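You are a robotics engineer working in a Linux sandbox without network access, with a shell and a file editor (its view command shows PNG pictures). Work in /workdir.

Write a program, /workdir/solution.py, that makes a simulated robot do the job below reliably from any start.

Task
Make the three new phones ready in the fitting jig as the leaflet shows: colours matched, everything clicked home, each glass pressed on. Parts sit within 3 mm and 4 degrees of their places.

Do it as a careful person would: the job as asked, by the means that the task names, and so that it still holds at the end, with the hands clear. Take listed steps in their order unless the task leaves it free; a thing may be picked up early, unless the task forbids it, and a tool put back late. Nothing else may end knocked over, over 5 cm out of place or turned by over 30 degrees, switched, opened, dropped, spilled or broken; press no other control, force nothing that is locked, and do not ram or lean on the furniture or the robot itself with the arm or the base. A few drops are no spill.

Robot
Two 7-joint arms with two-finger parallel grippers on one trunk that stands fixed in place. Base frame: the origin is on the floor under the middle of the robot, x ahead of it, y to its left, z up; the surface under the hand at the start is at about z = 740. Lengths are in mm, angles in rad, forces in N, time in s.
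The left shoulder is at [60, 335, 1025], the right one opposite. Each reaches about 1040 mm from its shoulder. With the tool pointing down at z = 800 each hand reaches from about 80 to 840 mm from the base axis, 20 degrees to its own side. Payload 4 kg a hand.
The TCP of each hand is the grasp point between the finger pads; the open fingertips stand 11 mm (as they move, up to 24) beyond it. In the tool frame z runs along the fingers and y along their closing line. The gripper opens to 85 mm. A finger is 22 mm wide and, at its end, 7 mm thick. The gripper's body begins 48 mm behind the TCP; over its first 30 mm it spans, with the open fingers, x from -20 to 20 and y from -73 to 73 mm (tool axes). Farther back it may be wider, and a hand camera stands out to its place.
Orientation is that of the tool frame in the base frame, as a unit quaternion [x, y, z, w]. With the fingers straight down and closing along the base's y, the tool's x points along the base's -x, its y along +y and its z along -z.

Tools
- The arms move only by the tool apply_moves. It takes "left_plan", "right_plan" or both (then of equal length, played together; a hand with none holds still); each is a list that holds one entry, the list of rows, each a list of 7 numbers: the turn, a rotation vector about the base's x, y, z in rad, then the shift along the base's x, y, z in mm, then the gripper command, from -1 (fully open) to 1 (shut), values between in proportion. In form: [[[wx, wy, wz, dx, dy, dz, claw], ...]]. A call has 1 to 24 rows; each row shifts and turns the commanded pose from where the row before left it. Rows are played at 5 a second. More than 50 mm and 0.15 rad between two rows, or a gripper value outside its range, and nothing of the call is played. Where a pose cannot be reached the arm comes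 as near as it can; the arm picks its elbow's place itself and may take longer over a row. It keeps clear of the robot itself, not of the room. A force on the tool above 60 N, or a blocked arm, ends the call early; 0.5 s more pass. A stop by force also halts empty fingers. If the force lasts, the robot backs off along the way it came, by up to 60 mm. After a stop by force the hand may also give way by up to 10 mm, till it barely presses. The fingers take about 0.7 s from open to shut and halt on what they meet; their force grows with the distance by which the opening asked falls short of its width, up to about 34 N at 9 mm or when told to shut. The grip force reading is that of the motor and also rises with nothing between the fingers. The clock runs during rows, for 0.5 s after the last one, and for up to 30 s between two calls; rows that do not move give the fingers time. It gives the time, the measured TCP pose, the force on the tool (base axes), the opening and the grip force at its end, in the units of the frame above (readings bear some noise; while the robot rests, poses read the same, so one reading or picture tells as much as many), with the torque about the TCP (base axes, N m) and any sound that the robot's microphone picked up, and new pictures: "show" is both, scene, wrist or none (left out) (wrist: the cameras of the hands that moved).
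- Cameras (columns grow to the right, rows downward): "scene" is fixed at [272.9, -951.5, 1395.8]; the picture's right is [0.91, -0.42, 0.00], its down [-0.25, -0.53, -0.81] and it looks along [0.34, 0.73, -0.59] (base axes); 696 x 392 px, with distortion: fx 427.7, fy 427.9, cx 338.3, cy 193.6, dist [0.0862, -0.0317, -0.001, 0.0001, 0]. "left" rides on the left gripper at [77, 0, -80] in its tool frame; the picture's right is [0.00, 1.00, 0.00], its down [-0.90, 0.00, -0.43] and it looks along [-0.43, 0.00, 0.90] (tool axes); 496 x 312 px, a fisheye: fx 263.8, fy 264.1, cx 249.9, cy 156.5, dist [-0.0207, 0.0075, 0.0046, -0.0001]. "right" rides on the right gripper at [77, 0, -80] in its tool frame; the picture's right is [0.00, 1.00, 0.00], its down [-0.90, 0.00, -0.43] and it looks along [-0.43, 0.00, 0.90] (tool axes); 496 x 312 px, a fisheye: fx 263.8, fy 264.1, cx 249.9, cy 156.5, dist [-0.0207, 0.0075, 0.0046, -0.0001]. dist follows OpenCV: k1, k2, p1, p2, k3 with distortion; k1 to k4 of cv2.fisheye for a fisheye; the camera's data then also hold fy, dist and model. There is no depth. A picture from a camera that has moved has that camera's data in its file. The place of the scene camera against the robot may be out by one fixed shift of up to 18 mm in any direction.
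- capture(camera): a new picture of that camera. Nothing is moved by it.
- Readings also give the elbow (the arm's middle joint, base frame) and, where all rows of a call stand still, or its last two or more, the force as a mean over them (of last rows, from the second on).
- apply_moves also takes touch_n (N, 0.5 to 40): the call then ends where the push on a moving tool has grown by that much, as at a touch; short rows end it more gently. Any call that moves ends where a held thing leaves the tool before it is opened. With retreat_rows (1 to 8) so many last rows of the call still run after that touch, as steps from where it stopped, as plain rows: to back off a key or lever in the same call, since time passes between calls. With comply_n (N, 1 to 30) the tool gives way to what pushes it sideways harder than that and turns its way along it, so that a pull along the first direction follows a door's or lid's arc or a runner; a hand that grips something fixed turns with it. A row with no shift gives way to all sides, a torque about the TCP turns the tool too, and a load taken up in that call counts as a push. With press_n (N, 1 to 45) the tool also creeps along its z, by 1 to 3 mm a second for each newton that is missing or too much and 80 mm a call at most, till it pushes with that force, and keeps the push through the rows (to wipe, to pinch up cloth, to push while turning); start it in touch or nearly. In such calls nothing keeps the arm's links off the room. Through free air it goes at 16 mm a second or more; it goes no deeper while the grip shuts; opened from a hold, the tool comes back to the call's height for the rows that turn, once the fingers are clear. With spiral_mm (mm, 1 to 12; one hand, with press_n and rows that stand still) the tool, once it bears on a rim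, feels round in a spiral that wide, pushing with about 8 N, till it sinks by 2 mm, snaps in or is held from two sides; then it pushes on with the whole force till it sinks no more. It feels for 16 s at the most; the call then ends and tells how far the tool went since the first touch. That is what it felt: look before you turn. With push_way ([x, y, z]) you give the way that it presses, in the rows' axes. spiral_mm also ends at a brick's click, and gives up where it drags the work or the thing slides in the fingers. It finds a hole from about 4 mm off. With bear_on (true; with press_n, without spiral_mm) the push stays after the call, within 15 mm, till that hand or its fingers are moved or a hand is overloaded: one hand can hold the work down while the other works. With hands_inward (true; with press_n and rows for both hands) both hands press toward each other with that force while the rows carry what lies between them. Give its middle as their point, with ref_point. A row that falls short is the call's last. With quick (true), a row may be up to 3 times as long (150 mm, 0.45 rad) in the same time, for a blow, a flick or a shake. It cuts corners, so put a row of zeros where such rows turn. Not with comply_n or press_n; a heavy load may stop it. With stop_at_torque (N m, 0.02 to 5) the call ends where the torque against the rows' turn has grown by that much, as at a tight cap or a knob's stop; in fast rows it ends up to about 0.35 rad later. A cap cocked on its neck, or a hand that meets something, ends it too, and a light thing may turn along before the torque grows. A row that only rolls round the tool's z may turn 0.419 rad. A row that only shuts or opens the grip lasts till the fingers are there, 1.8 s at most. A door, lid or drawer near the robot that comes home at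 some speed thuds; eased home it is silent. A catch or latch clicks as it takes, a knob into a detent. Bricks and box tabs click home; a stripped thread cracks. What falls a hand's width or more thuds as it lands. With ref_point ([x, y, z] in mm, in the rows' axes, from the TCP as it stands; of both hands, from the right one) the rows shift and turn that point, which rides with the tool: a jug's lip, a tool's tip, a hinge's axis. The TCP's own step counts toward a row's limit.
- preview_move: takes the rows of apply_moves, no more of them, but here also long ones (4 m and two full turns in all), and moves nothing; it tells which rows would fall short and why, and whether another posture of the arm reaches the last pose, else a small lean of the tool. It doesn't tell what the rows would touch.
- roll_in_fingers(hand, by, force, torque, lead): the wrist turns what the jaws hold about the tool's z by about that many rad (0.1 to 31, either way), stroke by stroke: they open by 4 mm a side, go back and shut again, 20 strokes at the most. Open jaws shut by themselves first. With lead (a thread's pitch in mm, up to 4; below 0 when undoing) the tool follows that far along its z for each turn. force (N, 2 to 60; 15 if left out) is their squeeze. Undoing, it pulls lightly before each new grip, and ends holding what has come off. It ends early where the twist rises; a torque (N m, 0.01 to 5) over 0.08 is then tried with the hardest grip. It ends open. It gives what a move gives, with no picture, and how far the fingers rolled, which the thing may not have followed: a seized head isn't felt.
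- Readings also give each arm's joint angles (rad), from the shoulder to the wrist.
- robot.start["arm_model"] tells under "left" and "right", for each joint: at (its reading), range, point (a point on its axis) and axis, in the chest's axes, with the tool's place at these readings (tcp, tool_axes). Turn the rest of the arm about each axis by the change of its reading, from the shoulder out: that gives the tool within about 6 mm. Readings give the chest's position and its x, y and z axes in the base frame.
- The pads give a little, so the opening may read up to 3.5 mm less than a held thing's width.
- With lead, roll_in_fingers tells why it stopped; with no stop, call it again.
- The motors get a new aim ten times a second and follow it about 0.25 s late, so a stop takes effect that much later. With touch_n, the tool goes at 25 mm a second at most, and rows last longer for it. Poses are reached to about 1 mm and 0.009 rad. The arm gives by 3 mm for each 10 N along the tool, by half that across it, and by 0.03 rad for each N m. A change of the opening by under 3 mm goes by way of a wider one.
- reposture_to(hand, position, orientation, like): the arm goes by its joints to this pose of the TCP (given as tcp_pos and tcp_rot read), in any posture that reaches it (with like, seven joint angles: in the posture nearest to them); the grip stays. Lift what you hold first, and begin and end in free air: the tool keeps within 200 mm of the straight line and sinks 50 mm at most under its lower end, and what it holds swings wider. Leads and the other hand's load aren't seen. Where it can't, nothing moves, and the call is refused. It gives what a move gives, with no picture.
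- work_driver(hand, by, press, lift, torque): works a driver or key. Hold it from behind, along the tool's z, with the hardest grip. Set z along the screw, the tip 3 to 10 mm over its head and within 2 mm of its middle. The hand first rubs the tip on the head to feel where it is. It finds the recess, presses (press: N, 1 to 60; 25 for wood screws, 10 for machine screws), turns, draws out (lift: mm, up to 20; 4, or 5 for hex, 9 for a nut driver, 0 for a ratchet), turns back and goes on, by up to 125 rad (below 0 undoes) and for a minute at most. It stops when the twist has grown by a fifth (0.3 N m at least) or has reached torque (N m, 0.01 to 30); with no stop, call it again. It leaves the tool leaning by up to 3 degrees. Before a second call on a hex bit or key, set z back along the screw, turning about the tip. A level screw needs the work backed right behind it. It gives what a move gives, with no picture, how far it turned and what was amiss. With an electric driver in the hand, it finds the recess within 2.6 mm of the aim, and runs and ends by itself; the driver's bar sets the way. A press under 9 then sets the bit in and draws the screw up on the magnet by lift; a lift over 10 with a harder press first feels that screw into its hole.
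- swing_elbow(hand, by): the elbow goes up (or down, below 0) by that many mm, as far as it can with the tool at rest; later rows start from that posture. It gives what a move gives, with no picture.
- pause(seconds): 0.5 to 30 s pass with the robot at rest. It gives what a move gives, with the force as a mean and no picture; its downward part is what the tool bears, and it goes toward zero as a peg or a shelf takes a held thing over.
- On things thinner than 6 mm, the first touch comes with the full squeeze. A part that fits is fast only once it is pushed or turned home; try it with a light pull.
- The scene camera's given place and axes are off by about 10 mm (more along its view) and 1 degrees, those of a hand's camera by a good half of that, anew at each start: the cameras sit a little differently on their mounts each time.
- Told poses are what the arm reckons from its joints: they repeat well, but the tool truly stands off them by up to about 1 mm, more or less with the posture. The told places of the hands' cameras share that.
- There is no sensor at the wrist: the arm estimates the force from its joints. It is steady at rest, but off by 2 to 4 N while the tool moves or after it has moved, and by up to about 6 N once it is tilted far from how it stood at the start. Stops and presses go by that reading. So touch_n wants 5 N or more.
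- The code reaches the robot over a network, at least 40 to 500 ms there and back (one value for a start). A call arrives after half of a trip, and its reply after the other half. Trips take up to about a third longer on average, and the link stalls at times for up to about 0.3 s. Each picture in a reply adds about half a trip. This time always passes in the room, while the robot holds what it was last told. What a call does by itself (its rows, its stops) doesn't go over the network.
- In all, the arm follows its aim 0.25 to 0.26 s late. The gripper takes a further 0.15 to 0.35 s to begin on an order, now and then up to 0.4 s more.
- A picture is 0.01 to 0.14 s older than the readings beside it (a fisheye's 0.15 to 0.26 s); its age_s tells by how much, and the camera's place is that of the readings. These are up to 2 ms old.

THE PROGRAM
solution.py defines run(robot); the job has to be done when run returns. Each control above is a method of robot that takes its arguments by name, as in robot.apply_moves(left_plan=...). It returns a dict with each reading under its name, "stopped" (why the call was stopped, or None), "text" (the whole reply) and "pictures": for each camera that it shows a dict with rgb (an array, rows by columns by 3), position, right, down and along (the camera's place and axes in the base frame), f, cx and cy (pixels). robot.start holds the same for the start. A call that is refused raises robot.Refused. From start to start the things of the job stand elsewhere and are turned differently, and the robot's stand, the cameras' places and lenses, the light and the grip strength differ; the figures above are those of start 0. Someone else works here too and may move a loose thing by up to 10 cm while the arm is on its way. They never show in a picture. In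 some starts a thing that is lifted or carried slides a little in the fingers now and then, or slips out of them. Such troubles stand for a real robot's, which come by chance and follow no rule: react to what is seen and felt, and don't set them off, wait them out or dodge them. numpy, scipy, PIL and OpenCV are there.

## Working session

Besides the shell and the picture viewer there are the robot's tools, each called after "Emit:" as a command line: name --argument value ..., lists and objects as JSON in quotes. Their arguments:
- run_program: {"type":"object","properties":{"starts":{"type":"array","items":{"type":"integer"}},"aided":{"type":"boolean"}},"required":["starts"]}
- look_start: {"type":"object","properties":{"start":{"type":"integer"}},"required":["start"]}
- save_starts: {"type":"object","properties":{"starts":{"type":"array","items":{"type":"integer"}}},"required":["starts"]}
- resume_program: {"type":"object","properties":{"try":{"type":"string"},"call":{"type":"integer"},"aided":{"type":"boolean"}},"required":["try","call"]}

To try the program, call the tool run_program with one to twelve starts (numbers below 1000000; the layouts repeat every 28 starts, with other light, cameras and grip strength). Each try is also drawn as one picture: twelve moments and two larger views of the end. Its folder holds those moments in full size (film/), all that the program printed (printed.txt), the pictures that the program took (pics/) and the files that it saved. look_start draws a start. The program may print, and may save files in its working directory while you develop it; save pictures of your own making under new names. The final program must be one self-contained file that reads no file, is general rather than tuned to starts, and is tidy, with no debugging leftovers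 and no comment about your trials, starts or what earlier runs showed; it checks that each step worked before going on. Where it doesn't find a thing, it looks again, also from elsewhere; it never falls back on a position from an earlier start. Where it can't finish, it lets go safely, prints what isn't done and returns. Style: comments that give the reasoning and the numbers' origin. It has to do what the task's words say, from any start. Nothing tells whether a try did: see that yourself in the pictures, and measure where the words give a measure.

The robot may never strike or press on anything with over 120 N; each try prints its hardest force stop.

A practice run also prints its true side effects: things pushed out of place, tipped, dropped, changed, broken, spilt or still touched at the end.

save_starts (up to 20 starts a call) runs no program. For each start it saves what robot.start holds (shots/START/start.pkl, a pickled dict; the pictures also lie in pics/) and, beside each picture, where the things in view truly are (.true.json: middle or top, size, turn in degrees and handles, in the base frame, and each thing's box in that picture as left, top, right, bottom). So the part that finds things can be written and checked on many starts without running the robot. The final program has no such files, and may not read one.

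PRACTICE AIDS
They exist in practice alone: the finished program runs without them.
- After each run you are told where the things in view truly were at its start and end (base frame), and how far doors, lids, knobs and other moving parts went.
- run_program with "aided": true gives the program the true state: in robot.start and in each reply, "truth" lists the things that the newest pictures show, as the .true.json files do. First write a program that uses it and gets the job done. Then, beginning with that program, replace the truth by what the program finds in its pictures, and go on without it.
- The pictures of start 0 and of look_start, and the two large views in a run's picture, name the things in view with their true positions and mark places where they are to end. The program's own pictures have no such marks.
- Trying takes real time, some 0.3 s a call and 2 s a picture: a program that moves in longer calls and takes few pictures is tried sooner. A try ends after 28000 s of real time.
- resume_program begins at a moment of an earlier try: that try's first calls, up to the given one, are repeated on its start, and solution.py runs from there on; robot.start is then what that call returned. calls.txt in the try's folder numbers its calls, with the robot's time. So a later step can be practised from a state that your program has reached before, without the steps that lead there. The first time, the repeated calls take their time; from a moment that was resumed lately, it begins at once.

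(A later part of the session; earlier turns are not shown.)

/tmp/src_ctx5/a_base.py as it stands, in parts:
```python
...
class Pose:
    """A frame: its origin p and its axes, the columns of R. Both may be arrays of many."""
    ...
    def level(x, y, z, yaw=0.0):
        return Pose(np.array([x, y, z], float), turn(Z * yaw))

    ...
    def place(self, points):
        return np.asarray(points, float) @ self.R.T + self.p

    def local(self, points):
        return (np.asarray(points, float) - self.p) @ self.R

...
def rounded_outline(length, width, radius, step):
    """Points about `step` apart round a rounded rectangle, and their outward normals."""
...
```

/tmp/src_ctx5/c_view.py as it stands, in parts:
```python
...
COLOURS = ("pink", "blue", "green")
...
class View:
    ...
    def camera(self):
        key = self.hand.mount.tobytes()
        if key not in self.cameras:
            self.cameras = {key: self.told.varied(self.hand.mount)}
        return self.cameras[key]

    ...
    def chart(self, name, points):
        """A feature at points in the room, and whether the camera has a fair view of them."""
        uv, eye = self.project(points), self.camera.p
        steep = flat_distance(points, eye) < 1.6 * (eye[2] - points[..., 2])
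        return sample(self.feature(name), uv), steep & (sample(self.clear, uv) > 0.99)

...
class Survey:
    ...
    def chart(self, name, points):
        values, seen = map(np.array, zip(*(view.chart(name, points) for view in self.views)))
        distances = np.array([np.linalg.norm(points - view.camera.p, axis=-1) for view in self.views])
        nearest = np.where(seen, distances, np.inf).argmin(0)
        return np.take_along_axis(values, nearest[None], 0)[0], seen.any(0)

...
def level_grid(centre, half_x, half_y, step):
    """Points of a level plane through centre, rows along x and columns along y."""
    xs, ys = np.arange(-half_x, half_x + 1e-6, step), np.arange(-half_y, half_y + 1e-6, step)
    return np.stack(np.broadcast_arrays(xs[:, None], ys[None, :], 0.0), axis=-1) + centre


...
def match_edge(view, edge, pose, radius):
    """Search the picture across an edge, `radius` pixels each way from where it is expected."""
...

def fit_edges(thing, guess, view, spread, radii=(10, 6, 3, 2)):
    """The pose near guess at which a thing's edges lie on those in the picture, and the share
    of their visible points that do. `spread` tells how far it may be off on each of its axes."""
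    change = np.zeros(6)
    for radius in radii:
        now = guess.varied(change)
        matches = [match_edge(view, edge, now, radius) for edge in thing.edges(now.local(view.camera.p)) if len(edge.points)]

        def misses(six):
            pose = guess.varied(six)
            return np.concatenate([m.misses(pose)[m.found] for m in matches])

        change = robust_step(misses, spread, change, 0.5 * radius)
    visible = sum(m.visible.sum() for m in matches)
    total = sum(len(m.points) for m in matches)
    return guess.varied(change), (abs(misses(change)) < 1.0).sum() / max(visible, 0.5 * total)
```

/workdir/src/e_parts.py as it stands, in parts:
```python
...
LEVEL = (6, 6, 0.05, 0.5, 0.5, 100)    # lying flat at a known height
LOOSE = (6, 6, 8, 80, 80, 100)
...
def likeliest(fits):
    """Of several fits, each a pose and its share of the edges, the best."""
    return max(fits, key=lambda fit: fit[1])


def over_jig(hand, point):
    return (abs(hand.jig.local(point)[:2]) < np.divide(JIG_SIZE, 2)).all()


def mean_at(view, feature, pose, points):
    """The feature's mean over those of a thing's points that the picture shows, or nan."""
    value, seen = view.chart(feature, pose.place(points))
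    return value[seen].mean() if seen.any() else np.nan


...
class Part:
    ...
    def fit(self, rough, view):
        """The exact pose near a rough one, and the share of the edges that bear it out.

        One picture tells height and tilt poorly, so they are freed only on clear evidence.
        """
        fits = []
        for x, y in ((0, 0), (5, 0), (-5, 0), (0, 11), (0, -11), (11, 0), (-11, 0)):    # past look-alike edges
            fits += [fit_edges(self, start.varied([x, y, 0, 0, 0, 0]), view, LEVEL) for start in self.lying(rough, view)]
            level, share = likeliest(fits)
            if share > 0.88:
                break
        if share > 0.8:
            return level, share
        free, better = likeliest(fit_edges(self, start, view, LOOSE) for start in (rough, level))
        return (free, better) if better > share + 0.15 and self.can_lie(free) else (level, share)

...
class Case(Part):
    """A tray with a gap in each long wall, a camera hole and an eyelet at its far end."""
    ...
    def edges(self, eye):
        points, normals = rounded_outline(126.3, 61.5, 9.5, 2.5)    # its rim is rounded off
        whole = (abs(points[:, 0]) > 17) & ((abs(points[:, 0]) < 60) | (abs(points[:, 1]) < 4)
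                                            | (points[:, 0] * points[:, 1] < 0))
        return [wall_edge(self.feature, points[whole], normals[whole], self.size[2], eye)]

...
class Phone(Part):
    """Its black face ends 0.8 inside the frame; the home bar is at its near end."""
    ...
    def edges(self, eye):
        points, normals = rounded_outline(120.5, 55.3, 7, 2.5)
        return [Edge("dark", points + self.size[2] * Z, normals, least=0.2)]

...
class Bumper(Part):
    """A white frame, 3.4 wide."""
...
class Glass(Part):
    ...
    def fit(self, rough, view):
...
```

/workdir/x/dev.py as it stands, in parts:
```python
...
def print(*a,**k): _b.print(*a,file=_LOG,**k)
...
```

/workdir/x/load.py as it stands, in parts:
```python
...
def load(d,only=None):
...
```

```bash
cd /workdir && cat src/i_straps.py; cat x/trace.py x/dev.py x/exp_snag.py
```

```text
# ---------------------------------------------------------------- the straps
# The straps lie anywhere, also in the cases and on the jig, and their buttons may be tipped
# over. So each button is first stood in the strap holder behind its bay, strap away from the
# jig. That clears the way, and leaves a short move to the eyelet for the leaflet's last step.

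BUTTON_WIDTH = 2 * BUTTON_RADIUS
BUTTON_SLACKS = (14.0, 7.0)            # how much wider the fingers come down: as a rule, and at least
BITE = 3.5                             # the grip's middle: this far from an end, and inside the tips
CORD_ROOT = np.array([(x, y, -3.0) for x in (8, 12) for y in (-3.5, 3.5)])
# A hole takes a pin from about 1 mm off. The pads centre a button across them, not along them.
HOPS = [(0, 0), (-1.8, 0), (1.8, 0), (0, 1.8), (0, -1.8), (-3.4, 0), (3.4, 0),
        *product((-1.8, 1.8), repeat=2), (-5, 0), (5, 0), *product((-3.4, 3.4), (-1.8, 1.8))]
STRAP_ASIDE = 0.9                      # within this of straight ahead, a strap misses the jig and the next hole


def button_grips(button):
    """All ways to grip a button by its top or, at a cost, its foot: the tool's poses in its frame, and the costs."""
    level = np.cross(button.R[:, 2], Z) @ button.R     # the closing line that is level is among them
    spins = np.arctan2(-level[0], level[1]) + np.arange(24) * np.pi / 12
    foot, spin, pitch, along = np.array(list(product((0, 1), spins, np.arange(-14, 15) * 0.13, (-6.5, -4, 0, 4, 6.5)))).T
    axes = turn(spin[:, None] * Z) @ turn((pitch + np.pi * foot)[:, None] * Y) @ DOWN
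    tip, middles = tip_reach(BUTTON_WIDTH), ((BUTTON_HALF - BITE) * (1 - 2 * foot))[:, None] * Z
    grips = Pose(middles - axes[..., 0] * along[:, None] - axes[..., 2] * (tip - BITE), axes)
    x, y, z = ((CORD_ROOT - grips.p[:, None]) @ axes).transpose(2, 0, 1)
    on_cord = np.minimum(np.minimum(FINGER_HALF + 3 - abs(x), tip + 3 - z), abs(y) - 5).max(1).clip(0)
    return grips, 0.5 * on_cord ** 2 + 0.5 * (along / 6.5) ** 2 + 2 * foot


def stances(headings, tilts):
    """A button's axes for all these ways of its strap and of leaning; with heading and lean."""
    leans = [tilt * heading(k * np.pi / 4) for tilt in tilts for k in range(8 if tilt else 1)]
    way, lean = map(np.array, zip(*product(headings, leans)))
    return turn(lean) @ turn(way[:, None] * Z), way, np.linalg.norm(lean, axis=1)


def pinned(mouth, axes, tilt):
    """Poses of a button with its pin in a hole; leaning, its rim keeps it a little higher."""
    return Pose(mouth + (BUTTON_RADIUS * np.sin(tilt) - 4)[:, None] * Z + (BUTTON_HALF + 4) * axes[..., 2], axes)


def in_holder(room, hand, colour):
    """Poses for a button in the holder, and their costs. A pin 0.3 askew still goes in."""
    axes, way, tilt = stances(wrap(np.arange(24) * np.pi / 12), (0, 0.14, 0.3))
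    # With its strap the wrong way it takes a second go to turn it.
    cost = np.where(abs(way) < STRAP_ASIDE - 0.2, (way / 0.6) ** 2, 6) + (tilt / 0.14) ** 2
    return pinned(room.hole(hand, colour), axes, tilt), cost


def in_eyelet(room, hand, colour):
    """The same for its case's eyelet; the strap must not come to lie on the phone."""
    axes, way, tilt = stances(np.arange(-5, 6) * np.pi / 12, (0, 0.06, 0.14, 0.3))
    return pinned(room.eyelet(hand, colour) + Z, axes, tilt), (way / 0.6) ** 2 + (tilt / 0.08) ** 2


def on_table(spot):
    """The same for the table. It cannot stand on its pin, so it is leant to fall over with its
    top toward the robot, from where it is easiest to stand up."""
    axes, way, tilt = stances(wrap(np.arange(24) * np.pi / 12), (0.5, 0.9, 1.25, np.pi / 2))
    height = BUTTON_HALF * np.cos(tilt) + np.maximum(PIN * np.cos(tilt), BUTTON_RADIUS * np.sin(tilt))
    return Pose(spot + height[:, None] * Z, axes), 2 * axes[:, 0, 2] / np.sin(tilt) + 2 + 2 * np.maximum(-axes[:, 2, 0], 0)


def burden(hand, tools, buttons, most):
    """The cost of the tool's lean and the arm's strain; endless if the fingers would reach under the button."""
    lean = np.arccos(np.clip(-tools.R[..., 2, 2], -1, 1))
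    tips = tools.p[..., 2] + tools.R[..., 2, 2] * tip_reach(BUTTON_WIDTH) - abs(tools.R[..., 2, :2]) @ [FINGER_HALF, BUTTON_WIDTH]
    return np.where((lean < most) & (tips > buttons.p[..., 2] - BUTTON_HALF - 2), (lean / 0.4) ** 2, np.inf) + hand.strain(tools)


def hindrance(hand, tool, opening, boxes):
    """The cost of what stands round the hand."""
    cost = crowding(tool.place(hand_sweep(opening, BUTTON_WIDTH)), boxes)
    return cost if cost < np.inf and hand.leaflet_gap(tool, opening) > 5 else np.inf


def cheapest_goal(hand, grips, costs, goals, opening, boxes, bound=np.inf):
    """The best pair of a grip and a goal, if it costs less than `bound`: cost, the grip's index, goal."""
    poses, goal_cost = goals
    ends = poses[None] @ grips[:, None]
    total = costs[:, None] + goal_cost + burden(hand, ends, poses, 1.1)
    best = (bound, None, None)
    for k, g in zip(*np.unravel_index(np.argsort(total, axis=None)[:2000], total.shape)):
        if total[k, g] >= best[0]:
            break
        cost = total[k, g] + hindrance(hand, ends[k, g], opening, boxes)
        if cost < best[0]:
            best = (cost, k, poses[g])
    return best


def plan_button(room, colour, goals_for):
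    """The best Hold for taking a button to one of goals_for(hand), and that goal; or None."""
    strap = room.straps[colour]
    boxes = room.obstacles(but=strap)
    grips, grip_cost = button_grips(strap.pose)
    tools = strap.pose @ grips
    best, plan = np.inf, None
    for (tight, slack), hand in product(enumerate(BUTTON_SLACKS), room.hands):
        opening = BUTTON_WIDTH + slack
        costs = grip_cost + burden(hand, tools, strap.pose, 0.65) + 1.5 * tight + 0.5 * (hand is not room.hand)
        for k in np.flatnonzero(costs < best):
            costs[k] += hindrance(hand, tools[k], opening, boxes)
        kept = np.argsort(costs)[:min(300, (costs < best).sum())]
        best, k, goal = cheapest_goal(hand, grips[kept], costs[kept], goals_for(hand), opening, boxes, best)
        if goal is not None:
            plan = Hold(hand, tools[kept[k]], grips[kept[k]], strap, BUTTON_WIDTH, opening), goal
    return plan


def button_hints(room, colour):
    """Places to look for a button, from the likeliest to a new survey of the table."""
    strap = room.straps[colour]
    if strap.pose is not None:
        yield strap.pose.p
        hand = room.hand
        hand.travel(hand.view_pose(strap.pose.p, 270, 0.35), CARRY)
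        yield from (thickest for thickest, _ in room.strap_patches(hand.look(), colour, strap.pose.p, (170, 170))[:2])
        room.look_round()
    patches = [thickest for thickest, _ in room.strap_patches(room.survey, colour, *FIELD)]
    # In or on the case of its own colour, a strap hardly shows in the survey.
    cases = [thing.pose.p for thing in room.loose if thing.part.feature == colour]
    yield from patches[:1] + cases + patches[1:4]
    room.look_round()
    yield from (thickest for thickest, _ in room.strap_patches(room.survey, colour, *FIELD)[:3])


def views_round(hand, point):
    """Three close pictures, far enough apart to tell height and lean."""
    hand.set_opening(OPEN)
    views = []
    for back, aside in ((0.35, 0.45), (0.35, -0.45), (0.05, 0.0)):
        hand.travel(hand.view_pose(np.array([*point[:2], TABLE + 12]), 145, back, aside), 800 if views else CARRY)
        views.append(hand.look())
    return views


def locate_button(room, colour):
    """Find a strap's button and its cord in close pictures."""
    strap = room.straps[colour]
    for near in button_hints(room, colour):
        for _ in range(2):
            views = views_round(room.hand_near(near), near)
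            avoid = [room.eyelet(room.hand, colour) - 5 * Z]
            for case in [thing for thing in room.loose if thing.part.feature == colour]:
                if flat_distance(case.pose.p, near) < 130:
                    find_again(room, case, views[2])
                avoid += [way.place(Case.EYELET - 2 * Z) for way in (case.pose, case.pose.reversed())]
            pose, score = find_button(views, colour, near, 75, avoid)
            if score < 0.33:
                break
            if flat_distance(pose.p, near) < 40:
                strap.pose = pose
                patches = room.strap_patches(Survey(views), colour, pose.p, (100, 100))
                strap.cord = np.concatenate([pose.p[None], *(points for _, points in patches[:2])])
                return
            near = pose.p              # at the pictures' edge: look at it squarely
    for _, strap.cord in room.strap_patches(room.survey, colour, *FIELD)[:1]:
        pull_by_cord(room, strap)
    raise Setback(f"the {strap.name} was not found")


def lift_strap(hold):
    hold.hand.load = hold
    hold.thing.missed, hold.thing.moves = 0, hold.thing.moves + 1
    hold.hand.lift(14)


def take_button(room, hold):
    """Grip a button and lift it just clear."""
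    hand, strap = room.use(hold.hand), hold.thing
    strap.missed += 1
    hand.set_opening(hold.opening)
    hand.travel(hold.tool.raised(18), CARRY)
    # A last look from just above shows whether it has been moved.
    scorer = ButtonView(hand.look(), strap.colour)
    score = polish_button([scorer], strap.pose.p, strap.pose.R[:, 2])[0]
    if scorer.blob(strap.pose.p[None])[0][0] and score < 0.2:
        raise Setback(f"the {strap.name} has moved")
    hand.move(hold.tool.raised(14))
    if hand.descend(hold.tool, touch=6, step=2.0) > 2.5:
        raise Setback(f"the fingers met something over the {strap.name}")
    hand.set_opening(0.0)
    if not hold.firm:
        raise Setback(f"the fingers missed the {strap.name}")
    lift_strap(hold)


def carry_button(hold, goal):
    """High enough for the 75 mm strap to hang free; then down beyond the goal and back to it,
    so that the strap is drawn out behind the button and not under its pin."""
    hand, tool = hold.hand, goal @ hold.grip
    beyond = tool.shifted(45 * heading(goal.yaw) + 30 * Z)
    hand.travel(hand.leaning_out(beyond), TABLE + 150)
    hand.move(tool.raised(20), 12.0)


def find_hole(room, hold, goal, hops):
    """Lower the pin into its hole.

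    Where it lands on the rim, 6 too high, it hops on to the next spot; rubbing round for the
    hole would drag the light holder along. As the button may have slid down in the fingers,
    a spot that is well lower than the others counts too.
    """
    hand, tool = hold.hand, goal @ hold.grip
    heights = {}

    def touch_down(hop):
        spot = tool.shifted(turn(Z * hand.yaw) @ [*hop, 0])
        if heights:
            hand.lift(8)
        hand.home_in(spot.raised(hand.aim.p[2] - spot.p[2] if heights else 14))
        heights[hop] = hand.descend(spot.raised(-2), touch=5, step=1.0) - 2
        if not hold.firm:
            raise Setback(f"the {hold.thing.name} has slipped out")

    for hop in hops:
        touch_down(hop)
        lowest = min(heights, key=heights.get)
        if room.clicked:
            return
        if heights[lowest] < max(3, np.median(list(heights.values())) - 4):
            if lowest != hop:
                touch_down(lowest)
            return
    raise Setback(f"the pin of the {hold.thing.name} found no hole")


def spare_spot(room, strap):
    """A bare place for a strap on the table before its bay."""
    return room.free_spot(room.hole(room.hand, strap.colour) * [0, 1, 1] + 440 * X, 50, 50, but=strap)


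def lay_button_aside(room, hold, goal=None):
    """Lay the held button on the table; without a goal, in the best way that its grip allows."""
    hand, strap = hold.hand, hold.thing
    if goal is None:
        spot = spare_spot(room, strap)
        goal = cheapest_goal(hand, hold.grip[None], np.zeros(1), on_table(spot), hold.opening, room.obstacles(but=strap))[2]
        goal = goal or Pose(spot + 13 * Z, hand.aim.R @ hold.grip.R.T)
    carry_button(hold, goal)
    hand.descend((goal @ hold.grip).raised(-1), touch=5)
    let_go(hold)
    strap.cord = strap.pose.p + np.arange(0, 80, 10)[:, None] * heading(goal.yaw)


def plan_cord(room, strap):
    """The best Hold across a strap's cord, with none of it under the fingers; or None."""
    boxes, opening = np.array(room.obstacles(but=strap)), 26.0
    best, hold = np.inf, None
    for point, yaw, pitch in product(strap.cord[::2], np.arange(12) * np.pi / 6, (0, -0.25, 0.25)):
        spot = Pose.level(*point[:2], boxes[gaps(point[None] * [1, 1, 0], boxes) < 0, 5].max() + 2, yaw)
        axes = tool_axes(0, -pitch * Y)                # pitched, the fingers' lower corner does the gripping
        grip = Pose(np.array([24 * pitch, 0, FINGER_HALF * abs(pitch)]) - tip_reach(0) * axes[:, 2], axes)
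        x, y, _ = abs(spot.local(strap.cord)).T
        cost = (((x < 16) & (abs(y - 17) < 8)).sum() - min(((x < 8) & (y < 4)).sum(), 8)
                + 20 * abs(pitch) + 0.2 * (spot.p[2] - TABLE))
        for hand in room.hands if cost < best else ():
            total = cost + hand.strain(spot @ grip) + hindrance(hand, spot.raised(1) @ grip, opening, boxes)
            if total < best:
                best, hold = total, Hold(hand, spot @ grip, grip, strap, 4.0, opening)
    return hold


def pull_by_cord(room, strap):
    """Lift a strap by its cord and lay it on the open table, as its button is hemmed in or hidden."""
    middle = strap.cord.mean(0)
    hand = room.hand_near(middle)
    hand.set_opening(OPEN)
    hand.travel(hand.view_pose(middle, 170, 0.05), CARRY)
    patches = room.strap_patches(hand.look(), strap.colour, middle, (90, 90))
    strap.cord = patches[0][1] if patches else strap.cord
    hold = plan_cord(room, strap) if patches else None
    if hold is None:
        raise Setback(f"the {strap.colour} strap cannot be gripped where it lies")
    hand = room.use(hold.hand)
    hand.set_opening(hold.opening)
    hand.travel(hold.tool.raised(20), CARRY)
    hand.descend(hold.tool.raised(-12), touch=5)
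    hand.move(hand.pose.raised(1))
    hold.width = hand.set_opening(0.0)                 # one strand, two, or the button itself
    if hold.width < 1:
        raise Setback(f"the fingers missed the {strap.colour} strap")
    lift_strap(hold)
    lay_button_aside(room, hold, Pose(spare_spot(room, strap) + 8 * Z, hand.aim.R @ hold.grip.R.T))


def is_parked(room, colour):
    """Whether a button stands in its hole with its strap clear of the jig's bays and eyelets."""
    strap = room.straps[colour]
    return (flat_distance(strap.pose.place(-11 * Z), room.hole(room.hand, colour)) < 8 and strap.pose.tilt < 0.4
            and abs(strap.pose.yaw) < STRAP_ASIDE + 0.5
            and (room.hand.jig.local(strap.cord)[:, 0] < 82).sum() < 4)


def hole_is_free(room, colour):
    hole = room.hole(room.hand, colour)
    return all(flat_distance(strap.cord, hole).min() > 18 for strap in room.straps.values() if strap.colour != colour)


def park_strap(room, colour):
    """Stand a button in the holder, by way of the table if one grip won't do.

    While another strap covers its hole it waits on the table, and False says to come back.
    One that will not stand is left there, out of the way.
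    """
    strap = room.straps[colour]
    while True:
        locate_button(room, colour)
        if is_parked(room, colour):
            return True
        free, hopeful = hole_is_free(room, colour), strap.moves < 5
        plan = plan_button(room, colour, lambda hand: in_holder(room, hand, colour)) if free and hopeful else None
        if plan and strap.missed <= 2:
            take_button(room, plan[0])
            carry_button(*plan)
            find_hole(room, *plan, HOPS)
            let_go(plan[0])
            continue
        spot = spare_spot(room, strap)
        plan = plan_button(room, colour, lambda hand: on_table(spot))
        if plan is None or strap.missed > 2:
            pull_by_cord(room, strap)
        else:
            take_button(room, plan[0])
            lay_button_aside(room, *plan)
        if not (free and hopeful):
            return not hopeful


def is_pinned(room, colour):
    """Whether a button stands in its case's eyelet."""
    pose, eyelet = room.straps[colour].pose, room.eyelet(room.hand, colour)
    return flat_distance(pose.place(-11 * Z), eyelet) < 3.5 and pose.p[2] < eyelet[2] + BUTTON_HALF + 5


def pin_strap(room, colour):
    """One try at pinning a strap's button into its case's eyelet."""
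    strap = room.straps[colour]
    locate_button(room, colour)
    plan = plan_button(room, colour, lambda hand: in_eyelet(room, hand, colour))
    if plan is None or strap.missed > 2:
        park_strap(room, colour)
        raise Setback(f"the {strap.name} had to be set upright first")
    hold, goal = plan
    take_button(room, hold)
    if flat_distance(strap.pose.p, goal.p) > 90 or strap.pose.tilt > 0.4:
        carry_button(hold, goal)
    else:
        hold.hand.travel((goal @ hold.grip).raised(20), (goal @ hold.grip).p[2] + 20)
    find_hole(room, hold, goal, HOPS[:7])              # farther out it would land beside the eyelet
    if not room.clicked:
        hold.hand.press(13.0)                          # it snaps at about 5 N
    let_go(hold)
    locate_button(room, colour)
    if is_pinned(room, colour) and not room.clicked:   # it went in askew, and now stands straight
        push_on(room, lambda hand: room.eyelet(hand, colour) + [4, 0, 2 * BUTTON_HALF + 1], 0.0, 15.0)
    if not room.clicked:
        raise Setback(f"the {strap.name} did not click home")
import functools as _f, traceback as _tb
LAST={'truth':[]}
_l2=Hand.look
def _look2(self):
    v=_l2(self); LAST['truth']=v.truth or []; LAST['n']=v.n; return v
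Hand.look=_look2
_N={'phone':'compact phone','bumper':'front bumper','glass':'screen glass'}
def _tr(name,p):
    n=_N.get(name,'strap button' if 'strap' in name else 'compact case')
    T=[t for t in LAST['truth'] if t['name']==n]
    if not T: return ''
    t=min(T,key=lambda t:np.linalg.norm(np.array(t['centre'])-p))
    return f"| true-est {np.array(t['centre'])-p} yaw {t['yaw']+90:.0f} tilt {t['tilt']}"
def _ps(p): return f"{p.p} y{np.degrees(p.yaw):.1f} t{np.degrees(p.tilt):.1f}"
def _thing(t):
    if isinstance(t,Loose): return f"{t.part.name} {_ps(t.pose)} "+_tr(t.part.name,t.pose.place([7.5*isinstance(t.part,Case),0,t.part.size[2]/2]))
    return f"{t.colour} {_ps(t.pose)} "+_tr('strap',t.pose.place([0,0,-3]))
def _lean(p): return int(np.degrees(angle_between(p.R[:,2],-Z)))
def _wrap(name,after=None,before=None):
    f=globals()[name]
    @_f.wraps(f)
    def g(*a,**k):
        if before: print(before(*a,**k))
        r=f(*a,**k)
        if after:
            s=after(r,*a,**k)
            if s: print('  ',s)
        return r
    globals()[name]=g
_wrap('fit_part',before=lambda room,part,c:f"== {part.name} -> {c} t={room.hand.reading['time']} pic {NSHOT[0]}")
_wrap('park_strap',before=lambda room,c:f"== park {c} t={room.hand.reading['time']} pic {NSHOT[0]}")
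_wrap('pin_strap',before=lambda room,c:f"== pin {c} t={room.hand.reading['time']} pic {NSHOT[0]}")
_wrap('find_again',lambda r,room,t,v:f"p{v.n} find {r} {_thing(t)}")
_wrap('take_part',lambda h,room,t,g:h and f"took {h.hand.side} w{h.hand.width} pitch {_lean(h.grip)} tool yaw {np.degrees(h.hand.yaw):.0f} {_thing(t)}")
_wrap('find_button',lambda r,V,c,near,*a:f"p{V[0].n} button score {r[1]:.2f} near {near[:2]} "+('' if r[0] is None else _ps(r[0])+_tr('strap',r[0].place([0,0,-3]))))
_wrap('plan_button',lambda r,room,c,g:'no plan' if r is None else f"plan {r[0].hand.side} pick {_lean(r[0].tool)} put {_lean(r[1]@r[0].grip)} goal {_ps(r[1])}")
_wrap('plan_cord',lambda h,room,s:'no cord plan' if h is None else f"cord plan {h.hand.side} {_ps(h.tool)}")
_wrap('take_button',lambda r,room,h:f"took w{h.hand.width}")
_wrap('lower_part',lambda tool,h,goal:f"touch err {h.hand.pose.p-tool.p} rot {Rotation.from_matrix(h.hand.pose.R@tool.R.T).as_rotvec()*1000} F {h.hand.reading[h.hand.side+'_wrist_force']}")
_wrap('let_go',before=lambda h:f"   release {_ps(h.hand.pose@h.grip.inverse())} F {h.hand.reading[h.hand.side+'_wrist_force']} w{h.hand.width} joints {h.hand.ear.joints}")
_wrap('misfit',lambda r,t,g,v:f"p{v.n} misfit {r:.1f} goal {_ps(g)} {_thing(t)}")
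_wrap('push_on',lambda r,room,p,o,f,**k:f"pushed {p(room.hand)} joints {room.ear.joints}")
_wrap('find_hole',lambda r,room,h,g,hops:f"hole at {h.hand.pose.p-(g@h.grip).p}")
_press=Hand.press
def _press2(self,f,rows=5,**o):
    p=self.pose.p; _press(self,f,rows,**o); print('      press',f,o,'moved',self.pose.p-p,'F',self.reading[self.side+'_wrist_force'])
Hand.press=_press2
_ih=Part.in_hand
def _in_hand(self,e,v):
    p=_ih(self,e,v)
    if p is None: print(f'   p{v.n} in hand None')
    else:
        d=e.inverse()@p; print(f'   p{v.n} in hand',d.p,Rotation.from_matrix(d.R).as_rotvec()*1000,_tr(self.name,p.place([7.5*isinstance(self,Case),0,self.size[2]/2])))
    return p
Part.in_hand=_in_hand
_persist=persist
def persist(room,tries,step,*a):
    def guarded(*b):
        try: return step(*b)
        except (Setback,room.hand.robot.Refused): raise
        except Exception: print('CRASH',_tb.format_exc()); raise Setback('crash')
    return _persist(room,tries,guarded,*a)
_run=run
_T0=_t.time()
def run(robot):
    try: _run(robot)
    except BaseException: print(_tb.format_exc()); raise
    print('END t',robot.pause(seconds=0.5)['time'],'pics',NSHOT[0],'wall',int(_t.time()-_T0),'cpu',int(_t.process_time()))
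import pickle, time as _t
np.set_printoptions(precision=1,suppress=True,linewidth=170)
import builtins as _b
_LOG=open('log.txt','w',buffering=1)
def print(*a,**k): _b.print(*a,file=_LOG,**k)
TAG=['']; NSHOT=[0]; TRUTH={}
_look=Hand.look
def _dev_look(self):
    r=self.ear.note(self.robot.capture(camera=self.side)); p=r['pictures'][self.side]
    v=View(p,self); v.truth=r.get('truth'); v.n=NSHOT[0]
    import sys as _s
    f=_s._getframe(1); names=[]
    while f and len(names)<4: names.append(f.f_code.co_name); f=f.f_back
    pickle.dump(dict(pic=p,side=self.side,truth=v.truth,tag=TAG[0],by=names,reading={k:x for k,x in self.reading.items() if k not in('pictures','text','arm_model')},
        mount=self.mount,white=self.white,jig=None if self.jig is None else (self.jig.p,self.jig.R)),open(f'p{NSHOT[0]:03d}.pkl','wb'))
    NSHOT[0]+=1
    return v
Hand.look=_dev_look
_play=Hand.play
_STD=('time','tcp_pos','tcp_rot','wrist_force','mean force','torque','gripper_width','grasp_force','joint angles','elbow','joints allow','chest ')
NCALL=[0]
def _dev_play(self,rows,**o):
    s=_play(self,rows,**o)
    ex=[x[:200] for x in self.reading['text'].split('\n') if x and not any(k in x.split(':')[0] for k in _STD)]
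    ex=[('TOUCH' if 'force on the tool changed' in e and 'touch_n' in o else e) for e in ex]
    if ex: print('      >>',self.side[0],'t',self.reading['time'],self.pose.p,ex)
    return s
Hand.play=_dev_play
def st(h,tag=''):
    e=h.aim.inverse()@h.pose
    print(tag,h.side[0],'t',h.reading['time'],h.pose.p,'err',h.pose.p-h.aim.p,Rotation.from_matrix(e.R).as_rotvec()*1000,'F',h.reading[h.side+'_wrist_force'],'w',h.width,'g',h.reading[h.side+'_grasp_force'],'q',np.round(h.reading[h.side+'_joint angles'],1),'yaw %.2f'%h.yaw)
def _F(h): return np.array(h.reading[h.side+'_wrist_force'])
def setup(robot):
    room=Room(robot)
    for h in room.hands:
        s=STATE[h.side]; h.mount=np.array(s['mount']); h.white=np.array(s['white']); h.jig=Pose(*map(np.array,s['jig']))
        h.leaflet=h.jig@Pose.level(226,1.5,-12)
    return room
def scene(robot,tag):
    r=robot.capture(camera='scene'); cv2.imwrite(f'sc_{tag}.png',r['pictures']['scene']['rgb'][:,:,::-1])
    print('   ',tag,[ (t['centre'],t.get('corners')) for t in r.get('truth') or [] if t['name']=='hand strap'])
def run(robot):
    room=setup(robot); L,R=room.hands; R.opening=0.0
    scene(robot,'0')
    R.lift(8); st(R,'lifted'); R.look()
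    tip=L.leaflet.place([2+0.54*22,-70-L.leaflet.p[1],22])
    out=heading(L.bearing(tip))
    axes=tool_axes(L.bearing(tip),0.75*np.cross(out,Z))
    tool=Pose(tip-tip_reach(0)*axes[:,2]-9*X,axes); print(L.wrist(tool),L.strain(tool))
    L.set_opening(0.0); lf=L.leaflet; L.leaflet=None
    L.travel(tool.shifted(-60*axes[:,2]+20*Z),900); L.move(tool.raised(25),15); st(L,'above'); L.look()
    print(L.descend(tool.raised(-15),touch=5,step=2)); st(L,'touch'); L.look()
    L.play([REST]*8,press_n=20,push_way=[0.2,0,-0.98],bear_on=True); st(L,'pressed'); L.look(); scene(robot,'1')
    for k in range(16):
        s=R.play([[0,0,0,-2.5,0,0.3]]*2+[REST]*3); st(R,f'pull{k}'); print('      L',_F(L),s)
        if k%4==3: R.look(); scene(robot,f'p{k}')
        if np.linalg.norm(_F(R))>35 or s: break
    R.look(); L.look()
```

```bash
cd /workdir; cat t15.py; cat x/load.py; ls; ls runs 2>/dev/null | tail -5
```

```text
# survey candidates for phones/bumpers against truth
exec(open('x/load.py').read())
import pickle
part={'p':Phone(),'b':Bumper()}[sys.argv[1]]; name={'p':'compact phone','b':'front bumper'}[sys.argv[1]]
for d in (RUNS+sorted(glob.glob('runs/021_*')))[int(sys.argv[2])::2]:
    H,V=load(d); room=room_of(H,V); T=[t for v in room.survey.views for t in v.truth if t['name']==name]
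    found=[hit for height in {TABLE,TABLE+part.rest} for hit in part.spot(room.survey,*FIELD,height)]
    roughs=[(s,r) for s,r in sorted(found,key=lambda h:-h[0]) if not room.behind_leaflet(r.p)]
    out=[]
    for s,r in roughs[:14]:
        v=room.survey.view_of(r.p); pose,share=part.settle(r,v)
        if share<0.3 or room.in_bay(pose): continue
        e=min(flat_distance(t['centre'],pose.p) for t in T)
        inner=np.exp(np.median(sample(v.feature('light'),v.project(pose.place(level_grid([0,0,8],50,20,5.0))))))
        out.append((share,f"{'T' if e<6 else 'F'}{share:.2f}/{s:.1f}/{inner:.2f}/z{pose.p[2]-740:.0f}",pose))
    keep=[]
    for o in sorted(out,key=lambda o:-o[0]):
        if all(flat_distance(o[2].p,k[2].p)>20 for k in keep): keep.append(o)
    print(d[-11:],' '.join(k[1] for k in keep[:6]),flush=True)
import glob,pickle,os,sys,time
exec(''.join(open(f).read() for f in sorted(glob.glob('/workdir/src/[a-z]_*.py'))))
np.set_printoptions(precision=1,suppress=True,linewidth=170)
class _R: pass
def load(d,only=None):
    D=[pickle.load(open(f,'rb')) for f in sorted(glob.glob(d+'/p[0-9]*.pkl'))]
    H={};V=[]
    for n,x in enumerate(D):
        s=x['side']
        if s not in H:
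            r=_R(); r.start=x['reading']; h=H[s]=Hand(r,s,Ear())
            last=[y for y in D if y['side']==s][-1]
            h.mount,h.white=last['mount'],last['white']; h.jig=last['jig'] and Pose(*last['jig'])
            if h.jig: h.leaflet=Pose.level(h.jig.p[0]+195,h.jig.p[1],TABLE)
        H[s].reading=x['reading']; v=View(x['pic'],H[s]); v.tag=x['tag']; v.truth=x['truth'] or []; v.by=x['by']; v.n=n; v.time=x['reading']['time']; V.append(v)
    return H,V
RUNS=sorted(glob.glob('/workdir/runs/01[23]_start*'))
def bgr(v,gain=1.0): return np.clip(v.picture['rgb'][:,:,::-1]*(gain*140/v.hand.white[::-1]),0,255).astype(np.uint8).copy()
def tile(ims,cols,out='/workdir/v/m.png'):
    h=max(i.shape[0] for i in ims); w=max(i.shape[1] for i in ims); rows=(len(ims)+cols-1)//cols
    M=np.zeros((rows*h,cols*w,3),np.uint8)
    for k,i in enumerate(ims):
        if i.ndim==2: i=cv2.cvtColor(i.astype(np.uint8),cv2.COLOR_GRAY2BGR)
        M[k//cols*h:k//cols*h+i.shape[0],k%cols*w:k%cols*w+i.shape[1]]=i
    cv2.imwrite(out,M)
def crop(v,p,half=40,scale=3,pts=(),gain=1.0,text=None):
    c=v.project(np.array(p,float)); im=bgr(v,gain)
    M=np.array([[-scale,0,scale*(half+c[0])],[0,-scale,scale*(half+c[1])]],float)
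    n=int(2*half*scale); o=cv2.warpAffine(im,M,(n,n),flags=cv2.INTER_CUBIC)
    for P,col in pts:
        uv=P if P.shape[-1]==2 else v.project(P)
        for u in uv@M[:,:2].T+M[:,2]: cv2.circle(o,(int(u[0]*8),int(u[1]*8)),6,col,-1,cv2.LINE_AA,3)
    if text: cv2.putText(o,text,(2,12),0,0.42,(0,255,255),1)
    return o
def mosaic(V,step=1.5,z=745):
    G=level_grid([590,-60,z],310,640,step); best=np.full(G.shape[:2],1e9); out=np.zeros(G.shape,np.uint8)
    for v in V:
        uv=v.project(G); d=np.linalg.norm(G-v.camera.p,axis=-1); d[sample(v.clear,uv)<0.99]=1e9
        m=d<best; out[m]=sample(bgr(v),uv)[m]; best=np.minimum(best,d)
    return out[::-1,::-1].copy()
def room_of(H,V):
    room=Room.__new__(Room); room.hands=[H['left'],H['right']]; room.hand=H['left']; room.ear=Ear(); room.joints=0
    room.stands,room.loose,room.blanks=[],[],[]; room.straps={c:Strap(c) for c in COLOURS}; room.seated={c:[] for c in COLOURS}
    cal=[v for v in V if 'calibrate' in v.by]; sv=[v for v in V if v.tag=='survey' or 'sweep' in v.by][:10]
    room.survey=Survey(sv); room.bays=dict(zip(COLOURS,BAYS)); room.holder=find_holder(cal); l=find_leaflet(cal+sv,room.holder)
    for h in room.hands: h.leaflet=h.jig@l
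    return room
build.py
calib0.py
geo.py
lib0.py
lib1.py
mont.py
pics
pr.sh
rot.py
runs
shots
solution.py
src
start0
t1.py
t10.py
t11.py
t12.py
t13.py
t14.py
t15.py
t2.py
t3.py
t4.py
t5.py
t6.py
t7.py
t8.py
t9.py
t_col.py
t_mask.py
tt.py
v
x
021_start75
022_start75
023_start73
024_start73
025_start73
```

```bash
cd /workdir && cp -r src /tmp/src_ctx7 && cp -r src x/src_ctx7 && (python3 t15.py p 0 > /tmp/t15_0.txt 2>&1 &) ; python3 t15.py p 1 > /tmp/t15_1.txt 2>&1; sleep 20; cat /tmp/t15_0.txt /tmp/t15_1.txt; python3 - <<'E'
import json,glob
f=sorted(glob.glob('shots/*/pics/*scene*.true.json'))[0]
for t in json.load(open(f)) if isinstance(json.load(open(f)),list) else json.load(open(f))['things']:
    print({k:t[k] for k in t if k in('name','centre','size','turn','middle','top')})
E
```

```text
012_start28 T1.00/0.9/0.22/z11 T0.99/1.1/0.16/z11 T0.99/1.0/0.13/z11 F0.59/0.7/0.20/z30 F0.49/0.8/0.52/z0 F0.49/0.6/0.48/z-0
013_start31 T0.99/1.1/0.17/z11 T0.99/0.8/0.22/z11 T0.96/1.3/0.15/z11 F0.50/0.6/0.43/z0 F0.49/0.6/0.17/z11 F0.47/0.6/0.48/z0
013_start34 T1.00/0.9/0.15/z11 T0.96/1.2/0.17/z11 T0.49/1.0/0.17/z11 F0.49/0.6/0.55/z0 F0.48/0.6/0.53/z-0 F0.46/0.7/0.55/z0
013_start38 T0.99/0.8/0.17/z11 T0.96/1.0/0.16/z11 T0.96/0.9/0.17/z11 F0.55/0.6/0.20/z11 F0.49/0.7/0.50/z0 F0.49/0.7/0.16/z11
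013_start45 T1.00/1.2/0.16/z11 T1.00/0.9/0.17/z11 T0.99/1.1/0.20/z11 F0.49/0.7/0.47/z0 F0.42/0.6/0.44/z0
013_start47 T1.00/1.0/0.18/z11 T0.99/0.9/0.17/z11 T0.96/0.9/0.16/z11 F0.49/0.6/0.40/z21 F0.43/0.7/0.50/z0 F0.43/0.6/0.47/z0
021_start59 T1.00/0.8/0.16/z11 T0.99/1.1/0.15/z11 T0.89/1.3/0.12/z11 F0.49/0.6/0.48/z0 F0.49/0.6/0.42/z-0 F0.42/0.8/0.11/z0
021_start61 T1.00/1.2/0.16/z11 T0.99/0.8/0.19/z11 T0.96/1.1/0.17/z11 F0.48/0.8/0.44/z0 F0.43/0.7/0.37/z0
021_start64 T1.00/1.0/0.15/z11 T0.99/1.0/0.16/z11 T0.98/1.2/0.18/z11 F0.50/0.6/0.45/z-0 F0.49/0.7/0.47/z-0
021_start68 T0.99/1.1/0.19/z11 T0.97/0.9/0.23/z11 T0.91/1.2/0.17/z11 F0.44/0.8/0.42/z0 F0.41/0.7/0.45/z0
021_start73 T0.99/1.4/0.12/z11 T0.48/0.9/0.18/z11 F0.48/0.7/0.53/z0 T0.48/1.1/0.19/z11 F0.41/0.7/0.52/z0
021_start75 T0.99/0.9/0.19/z11 T0.98/1.0/0.20/z11 T0.97/1.1/0.16/z11 F0.49/0.7/0.54/z0 F0.32/0.7/0.19/z29
013_start29 T0.99/1.0/0.16/z11 T0.90/1.0/0.20/z11 T0.90/0.8/0.18/z11 F0.83/0.7/0.47/z0 F0.49/0.7/0.40/z21 F0.49/0.6/0.20/z11
013_start32 T1.00/1.0/0.16/z11 T0.99/1.0/0.18/z11 T0.97/1.0/0.20/z11 F0.50/0.6/0.46/z-0 F0.49/0.6/0.46/z0
013_start36 T1.00/1.0/0.18/z11 T0.99/1.0/0.14/z11 T0.92/1.1/0.17/z11 F0.49/0.7/0.45/z0
013_start43 T1.00/1.0/0.22/z11 T0.99/0.9/0.20/z11 T0.99/1.2/0.16/z11 F0.49/0.8/0.48/z0 F0.49/0.6/0.43/z21 F0.44/0.6/0.56/z0
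013_start46 T1.00/1.0/0.21/z11 T0.94/0.7/0.24/z11 T0.93/0.9/0.21/z11 F0.49/0.7/0.49/z-0 F0.49/0.6/0.46/z0 F0.49/0.6/0.41/z-0
021_start57 T1.00/0.9/0.19/z11 T0.99/0.8/0.22/z11 T0.93/1.0/0.21/z11 F0.88/0.7/0.44/z-0 F0.48/0.8/0.48/z0
021_start60 T0.99/0.9/0.18/z11 T0.97/0.8/0.16/z11 T0.84/0.9/0.19/z11 F0.50/0.6/0.50/z-0 F0.49/0.6/0.41/z0 F0.31/0.6/0.17/z22
021_start62 T1.00/1.0/0.18/z11 T0.99/1.2/0.17/z11 T0.99/1.1/0.14/z11 F0.49/0.6/0.50/z0 F0.48/0.6/0.46/z0
021_start66 T1.00/0.9/0.22/z11 T0.99/0.7/0.17/z11 T0.96/0.9/0.19/z11 F0.62/0.6/0.20/z26 F0.49/0.7/0.57/z-0 F0.49/0.6/0.49/z-0
021_start72 T0.99/1.0/0.18/z11 T0.99/0.8/0.21/z11 T0.96/1.0/0.21/z11 F0.74/0.6/0.22/z14 F0.48/0.8/0.45/z0 F0.32/0.6/0.17/z20
021_start74 T0.98/1.0/0.18/z11 T0.98/0.9/0.18/z11 T0.96/0.8/0.15/z11 F0.49/0.7/0.51/z-0 F0.49/0.6/0.47/z-0 F0.49/0.6/0.52/z0
{'name': 'compact case', 'centre': [536.0, 108.0, 743.0], 'size': [62.0, 142.0, 7.0]}
{'name': 'screen glass', 'centre': [722.0, -382.0, 757.0], 'size': [52.0, 117.0, 19.0]}
{'name': 'compact case', 'centre': [542.0, 322.0, 743.0], 'size': [62.0, 142.0, 7.0]}
{'name': 'screen glass', 'centre': [721.0, -462.0, 757.0], 'size': [52.0, 117.0, 19.0]}
{'name': 'compact case', 'centre': [550.0, 192.0, 743.0], 'size': [62.0, 142.0, 7.0]}
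{'name': 'screen glass', 'centre': [756.0, -567.0, 757.0], 'size': [52.0, 117.0, 19.0]}
{'name': 'compact phone', 'centre': [715.0, 288.0, 755.0], 'size': [57.0, 122.0, 8.0]}
{'name': 'front bumper', 'centre': [543.0, -374.0, 754.0], 'size': [62.0, 127.0, 5.0]}
{'name': 'strap button', 'centre': [594.0, 190.0, 749.0], 'size': [14.0, 14.0, 20.0]}
{'name': 'compact phone', 'centre': [713.0, 200.0, 755.0], 'size': [57.0, 122.0, 8.0]}
{'name': 'front bumper', 'centre': [509.0, -457.0, 754.0], 'size': [62.0, 127.0, 5.0]}
{'name': 'strap button', 'centre': [579.0, -292.0, 747.0], 'size': [14.0, 14.0, 20.0]}
{'name': 'compact phone', 'centre': [712.0, 112.0, 755.0], 'size': [57.0, 122.0, 8.0]}
{'name': 'front bumper', 'centre': [475.0, -540.0, 754.0], 'size': [62.0, 127.0, 5.0]}
{'name': 'strap button', 'centre': [483.0, -225.0, 755.0], 'size': [14.0, 14.0, 20.0]}
{'name': 'hand strap', 'centre': [525.0, -216.0, 755.0]}
```

```bash
cd /workdir && python3 - <<'E'
import re
p='src/c_view.py'; s=open(p).read()
s=s.replace('''def fit_edges(thing, guess, view, spread, radii=(10, 6, 3, 2)):
    """The pose near guess at which a thing's edges lie on those in the picture, and the share''','''def fit_edges(thing, guess, views, spread, radii=(10, 6, 3, 2)):
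    """The pose near guess at which a thing's edges lie on those in the pictures, and the share''')
s=s.replace('''        matches = [match_edge(view, edge, now, radius) for edge in thing.edges(now.local(view.camera.p)) if len(edge.points)]
''','''        matches = [match_edge(view, edge, now, radius) for view in views
                   for edge in thing.edges(now.local(view.camera.p)) if len(edge.points)]
''')
open(p,'w').write(s)
for p in ('src/e_parts.py','src/h_flat.py'):
    s=open(p).read()
    out=[]
    for l in s.split('\n'):
        if 'fit_edges(' in l:
            l=re.sub(r', view, (LEVEL|LOOSE|spread|\()',r', [view], \1',l); print(l)
        out.append(l)
    open(p,'w').write('\n'.join(out))
E
cat > t16.py <<'E'
# two-view fits of level parts against truth; brightness of phones and bumpers in close views
exec(open('x/load.py').read())
P={'compact phone':Phone(),'front bumper':Bumper()}
for d in sorted(glob.glob('runs/021_*'))[int(sys.argv[1])::2]:
    H,V=load(d)
    for a,b in zip(V,V[1:]):
        if not('views_round' in a.by and 'views_round' in b.by and a.hand is b.hand): continue
        base=np.linalg.norm(a.camera.p-b.camera.p)
        if not 50<base<100: continue
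        for t in a.truth:
            c=np.array(t['centre'],float)
            if over_jig(a.hand,c) or t['tilt']>1: continue
            if t['name'] in P: part=P[t['name']]; p=c-[0,0,part.size[2]/2]
            elif t['name']=='compact case':
                part=max((Case(k) for k in COLOURS),key=lambda k:np.nan_to_num(mean_at(a,k.feature,Pose.level(*c),level_grid([0,0,0],15,15,5.))))
                p=c-[0,0,3.5]
            else: continue
            rough=Pose.level(*p,np.radians(t['yaw']+90))
            if min(v.chart('light',rough.place(rounded_outline(127,62,9,8.)[0]))[1].mean() for v in (a,b))<0.8: continue
            pose,share=part.fit(rough,a)
            if share<0.6: continue
            eye=a.camera.p
            fs=[fit_edges(part,Pose(eye+(pose.p-eye)*(pose.p[2]+dz-eye[2])/(pose.p[2]-eye[2]),pose.R),[a,b],LOOSE) for dz in (0,-6,6,-12,12)]
            free,sh=likeliest(fs)
            lv,shl=fit_edges(part,pose,[a,b],LEVEL)
            print(d[-7:],a.n,part.name,f'base {base:.0f} one {share:.2f} z{pose.p[2]-740:.1f} | free {sh:.2f} dz {free.p[2]-pose.p[2]:.1f} tilt {np.degrees(free.tilt):.1f} | level {shl:.2f}',[round(f.p[2]-pose.p[2],1) for f,_ in fs],flush=True)
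E
(python3 t16.py 0 > /tmp/t16_0.txt 2>&1 &) ; python3 t16.py 1 > /tmp/t16_1.txt 2>&1; sleep 10; cat /tmp/t16_0.txt /tmp/t16_1.txt | sed 's/np.float64//g' | head -90
```

```text
            fits += [fit_edges(self, start.varied([x, y, 0, 0, 0, 0]), [view], LEVEL) for start in self.lying(rough, view)]
        free, better = likeliest(fit_edges(self, start, [view], LOOSE) for start in (rough, level))
        fits = [fit_edges(self, expected, [view], spread, radii) for spread, radii in
        pose, share = likeliest(fit_edges(self.Tab, start, [view], (6, 6, 4, 30, 30, 300), (8, 5, 3, 2)) for start in starts)
            pose = fit_edges(self, pose, [view], (2, 2, 3, 50, 50, 40), (6, 4, 3, 2))[0]
            pose = fit_edges(self.Tab, level, [view], LEVEL, (3, 2))[0] if near else Pose.level(*pose.p, pose.yaw)
    bumper, share = fit_edges(Bumper(), room.bay(view.hand, colour, Bumper), [view], LEVEL)
Traceback (most recent call last):
  File "/workdir/t16.py", line 12, in <module>
    if over_jig(a.hand,c) or t['tilt']>1: continue
                             ~^^^^^^^^
KeyError: 'tilt'
Traceback (most recent call last):
  File "/workdir/t16.py", line 12, in <module>
    if over_jig(a.hand,c) or t['tilt']>1: continue
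                             ~^^^^^^^^
KeyError: 'tilt'
```

```bash
cd /workdir && sed -i "s/t\['tilt'\]>1/t.get('tilt',9)>1/" t16.py; (python3 t16.py 0 > /tmp/t16_0.txt 2>&1 &) ; python3 t16.py 1 > /tmp/t16_1.txt 2>&1; sleep 10; cat /tmp/t16_0.txt /tmp/t16_1.txt | sed 's/np.float64//g' | wc -l;  cat /tmp/t16_0.txt /tmp/t16_1.txt | sed 's/np.float64//g' | head -70
```

```text
5
start60 36 bumper base 79 one 0.76 z11.0 | free 0.73 dz 0.8 tilt 0.5 | level 0.66 [(0.9), (0.9), (0.9), (0.8), (0.9)]
start60 55 green case base 79 one 1.01 z-4.0 | free 0.98 dz 2.5 tilt 1.9 | level 0.75 [(2.6), (2.5), (2.7), (2.5), (2.8)]
start66 39 pink case base 77 one 0.87 z-3.6 | free 0.77 dz 2.8 tilt 2.3 | level 0.79 [(1.6), (2.8), (1.3), (1.6), (1.2)]
start72 25 phone base 79 one 0.93 z11.0 | free 0.95 dz 0.1 tilt 0.3 | level 0.95 [(0.1), (0.0), (0.1), (0.0), (0.1)]
start61 36 bumper base 79 one 0.96 z11.0 | free 0.73 dz 0.7 tilt 0.8 | level 0.72 [(0.8), (0.7), (0.9), (0.7), (0.7)]
```

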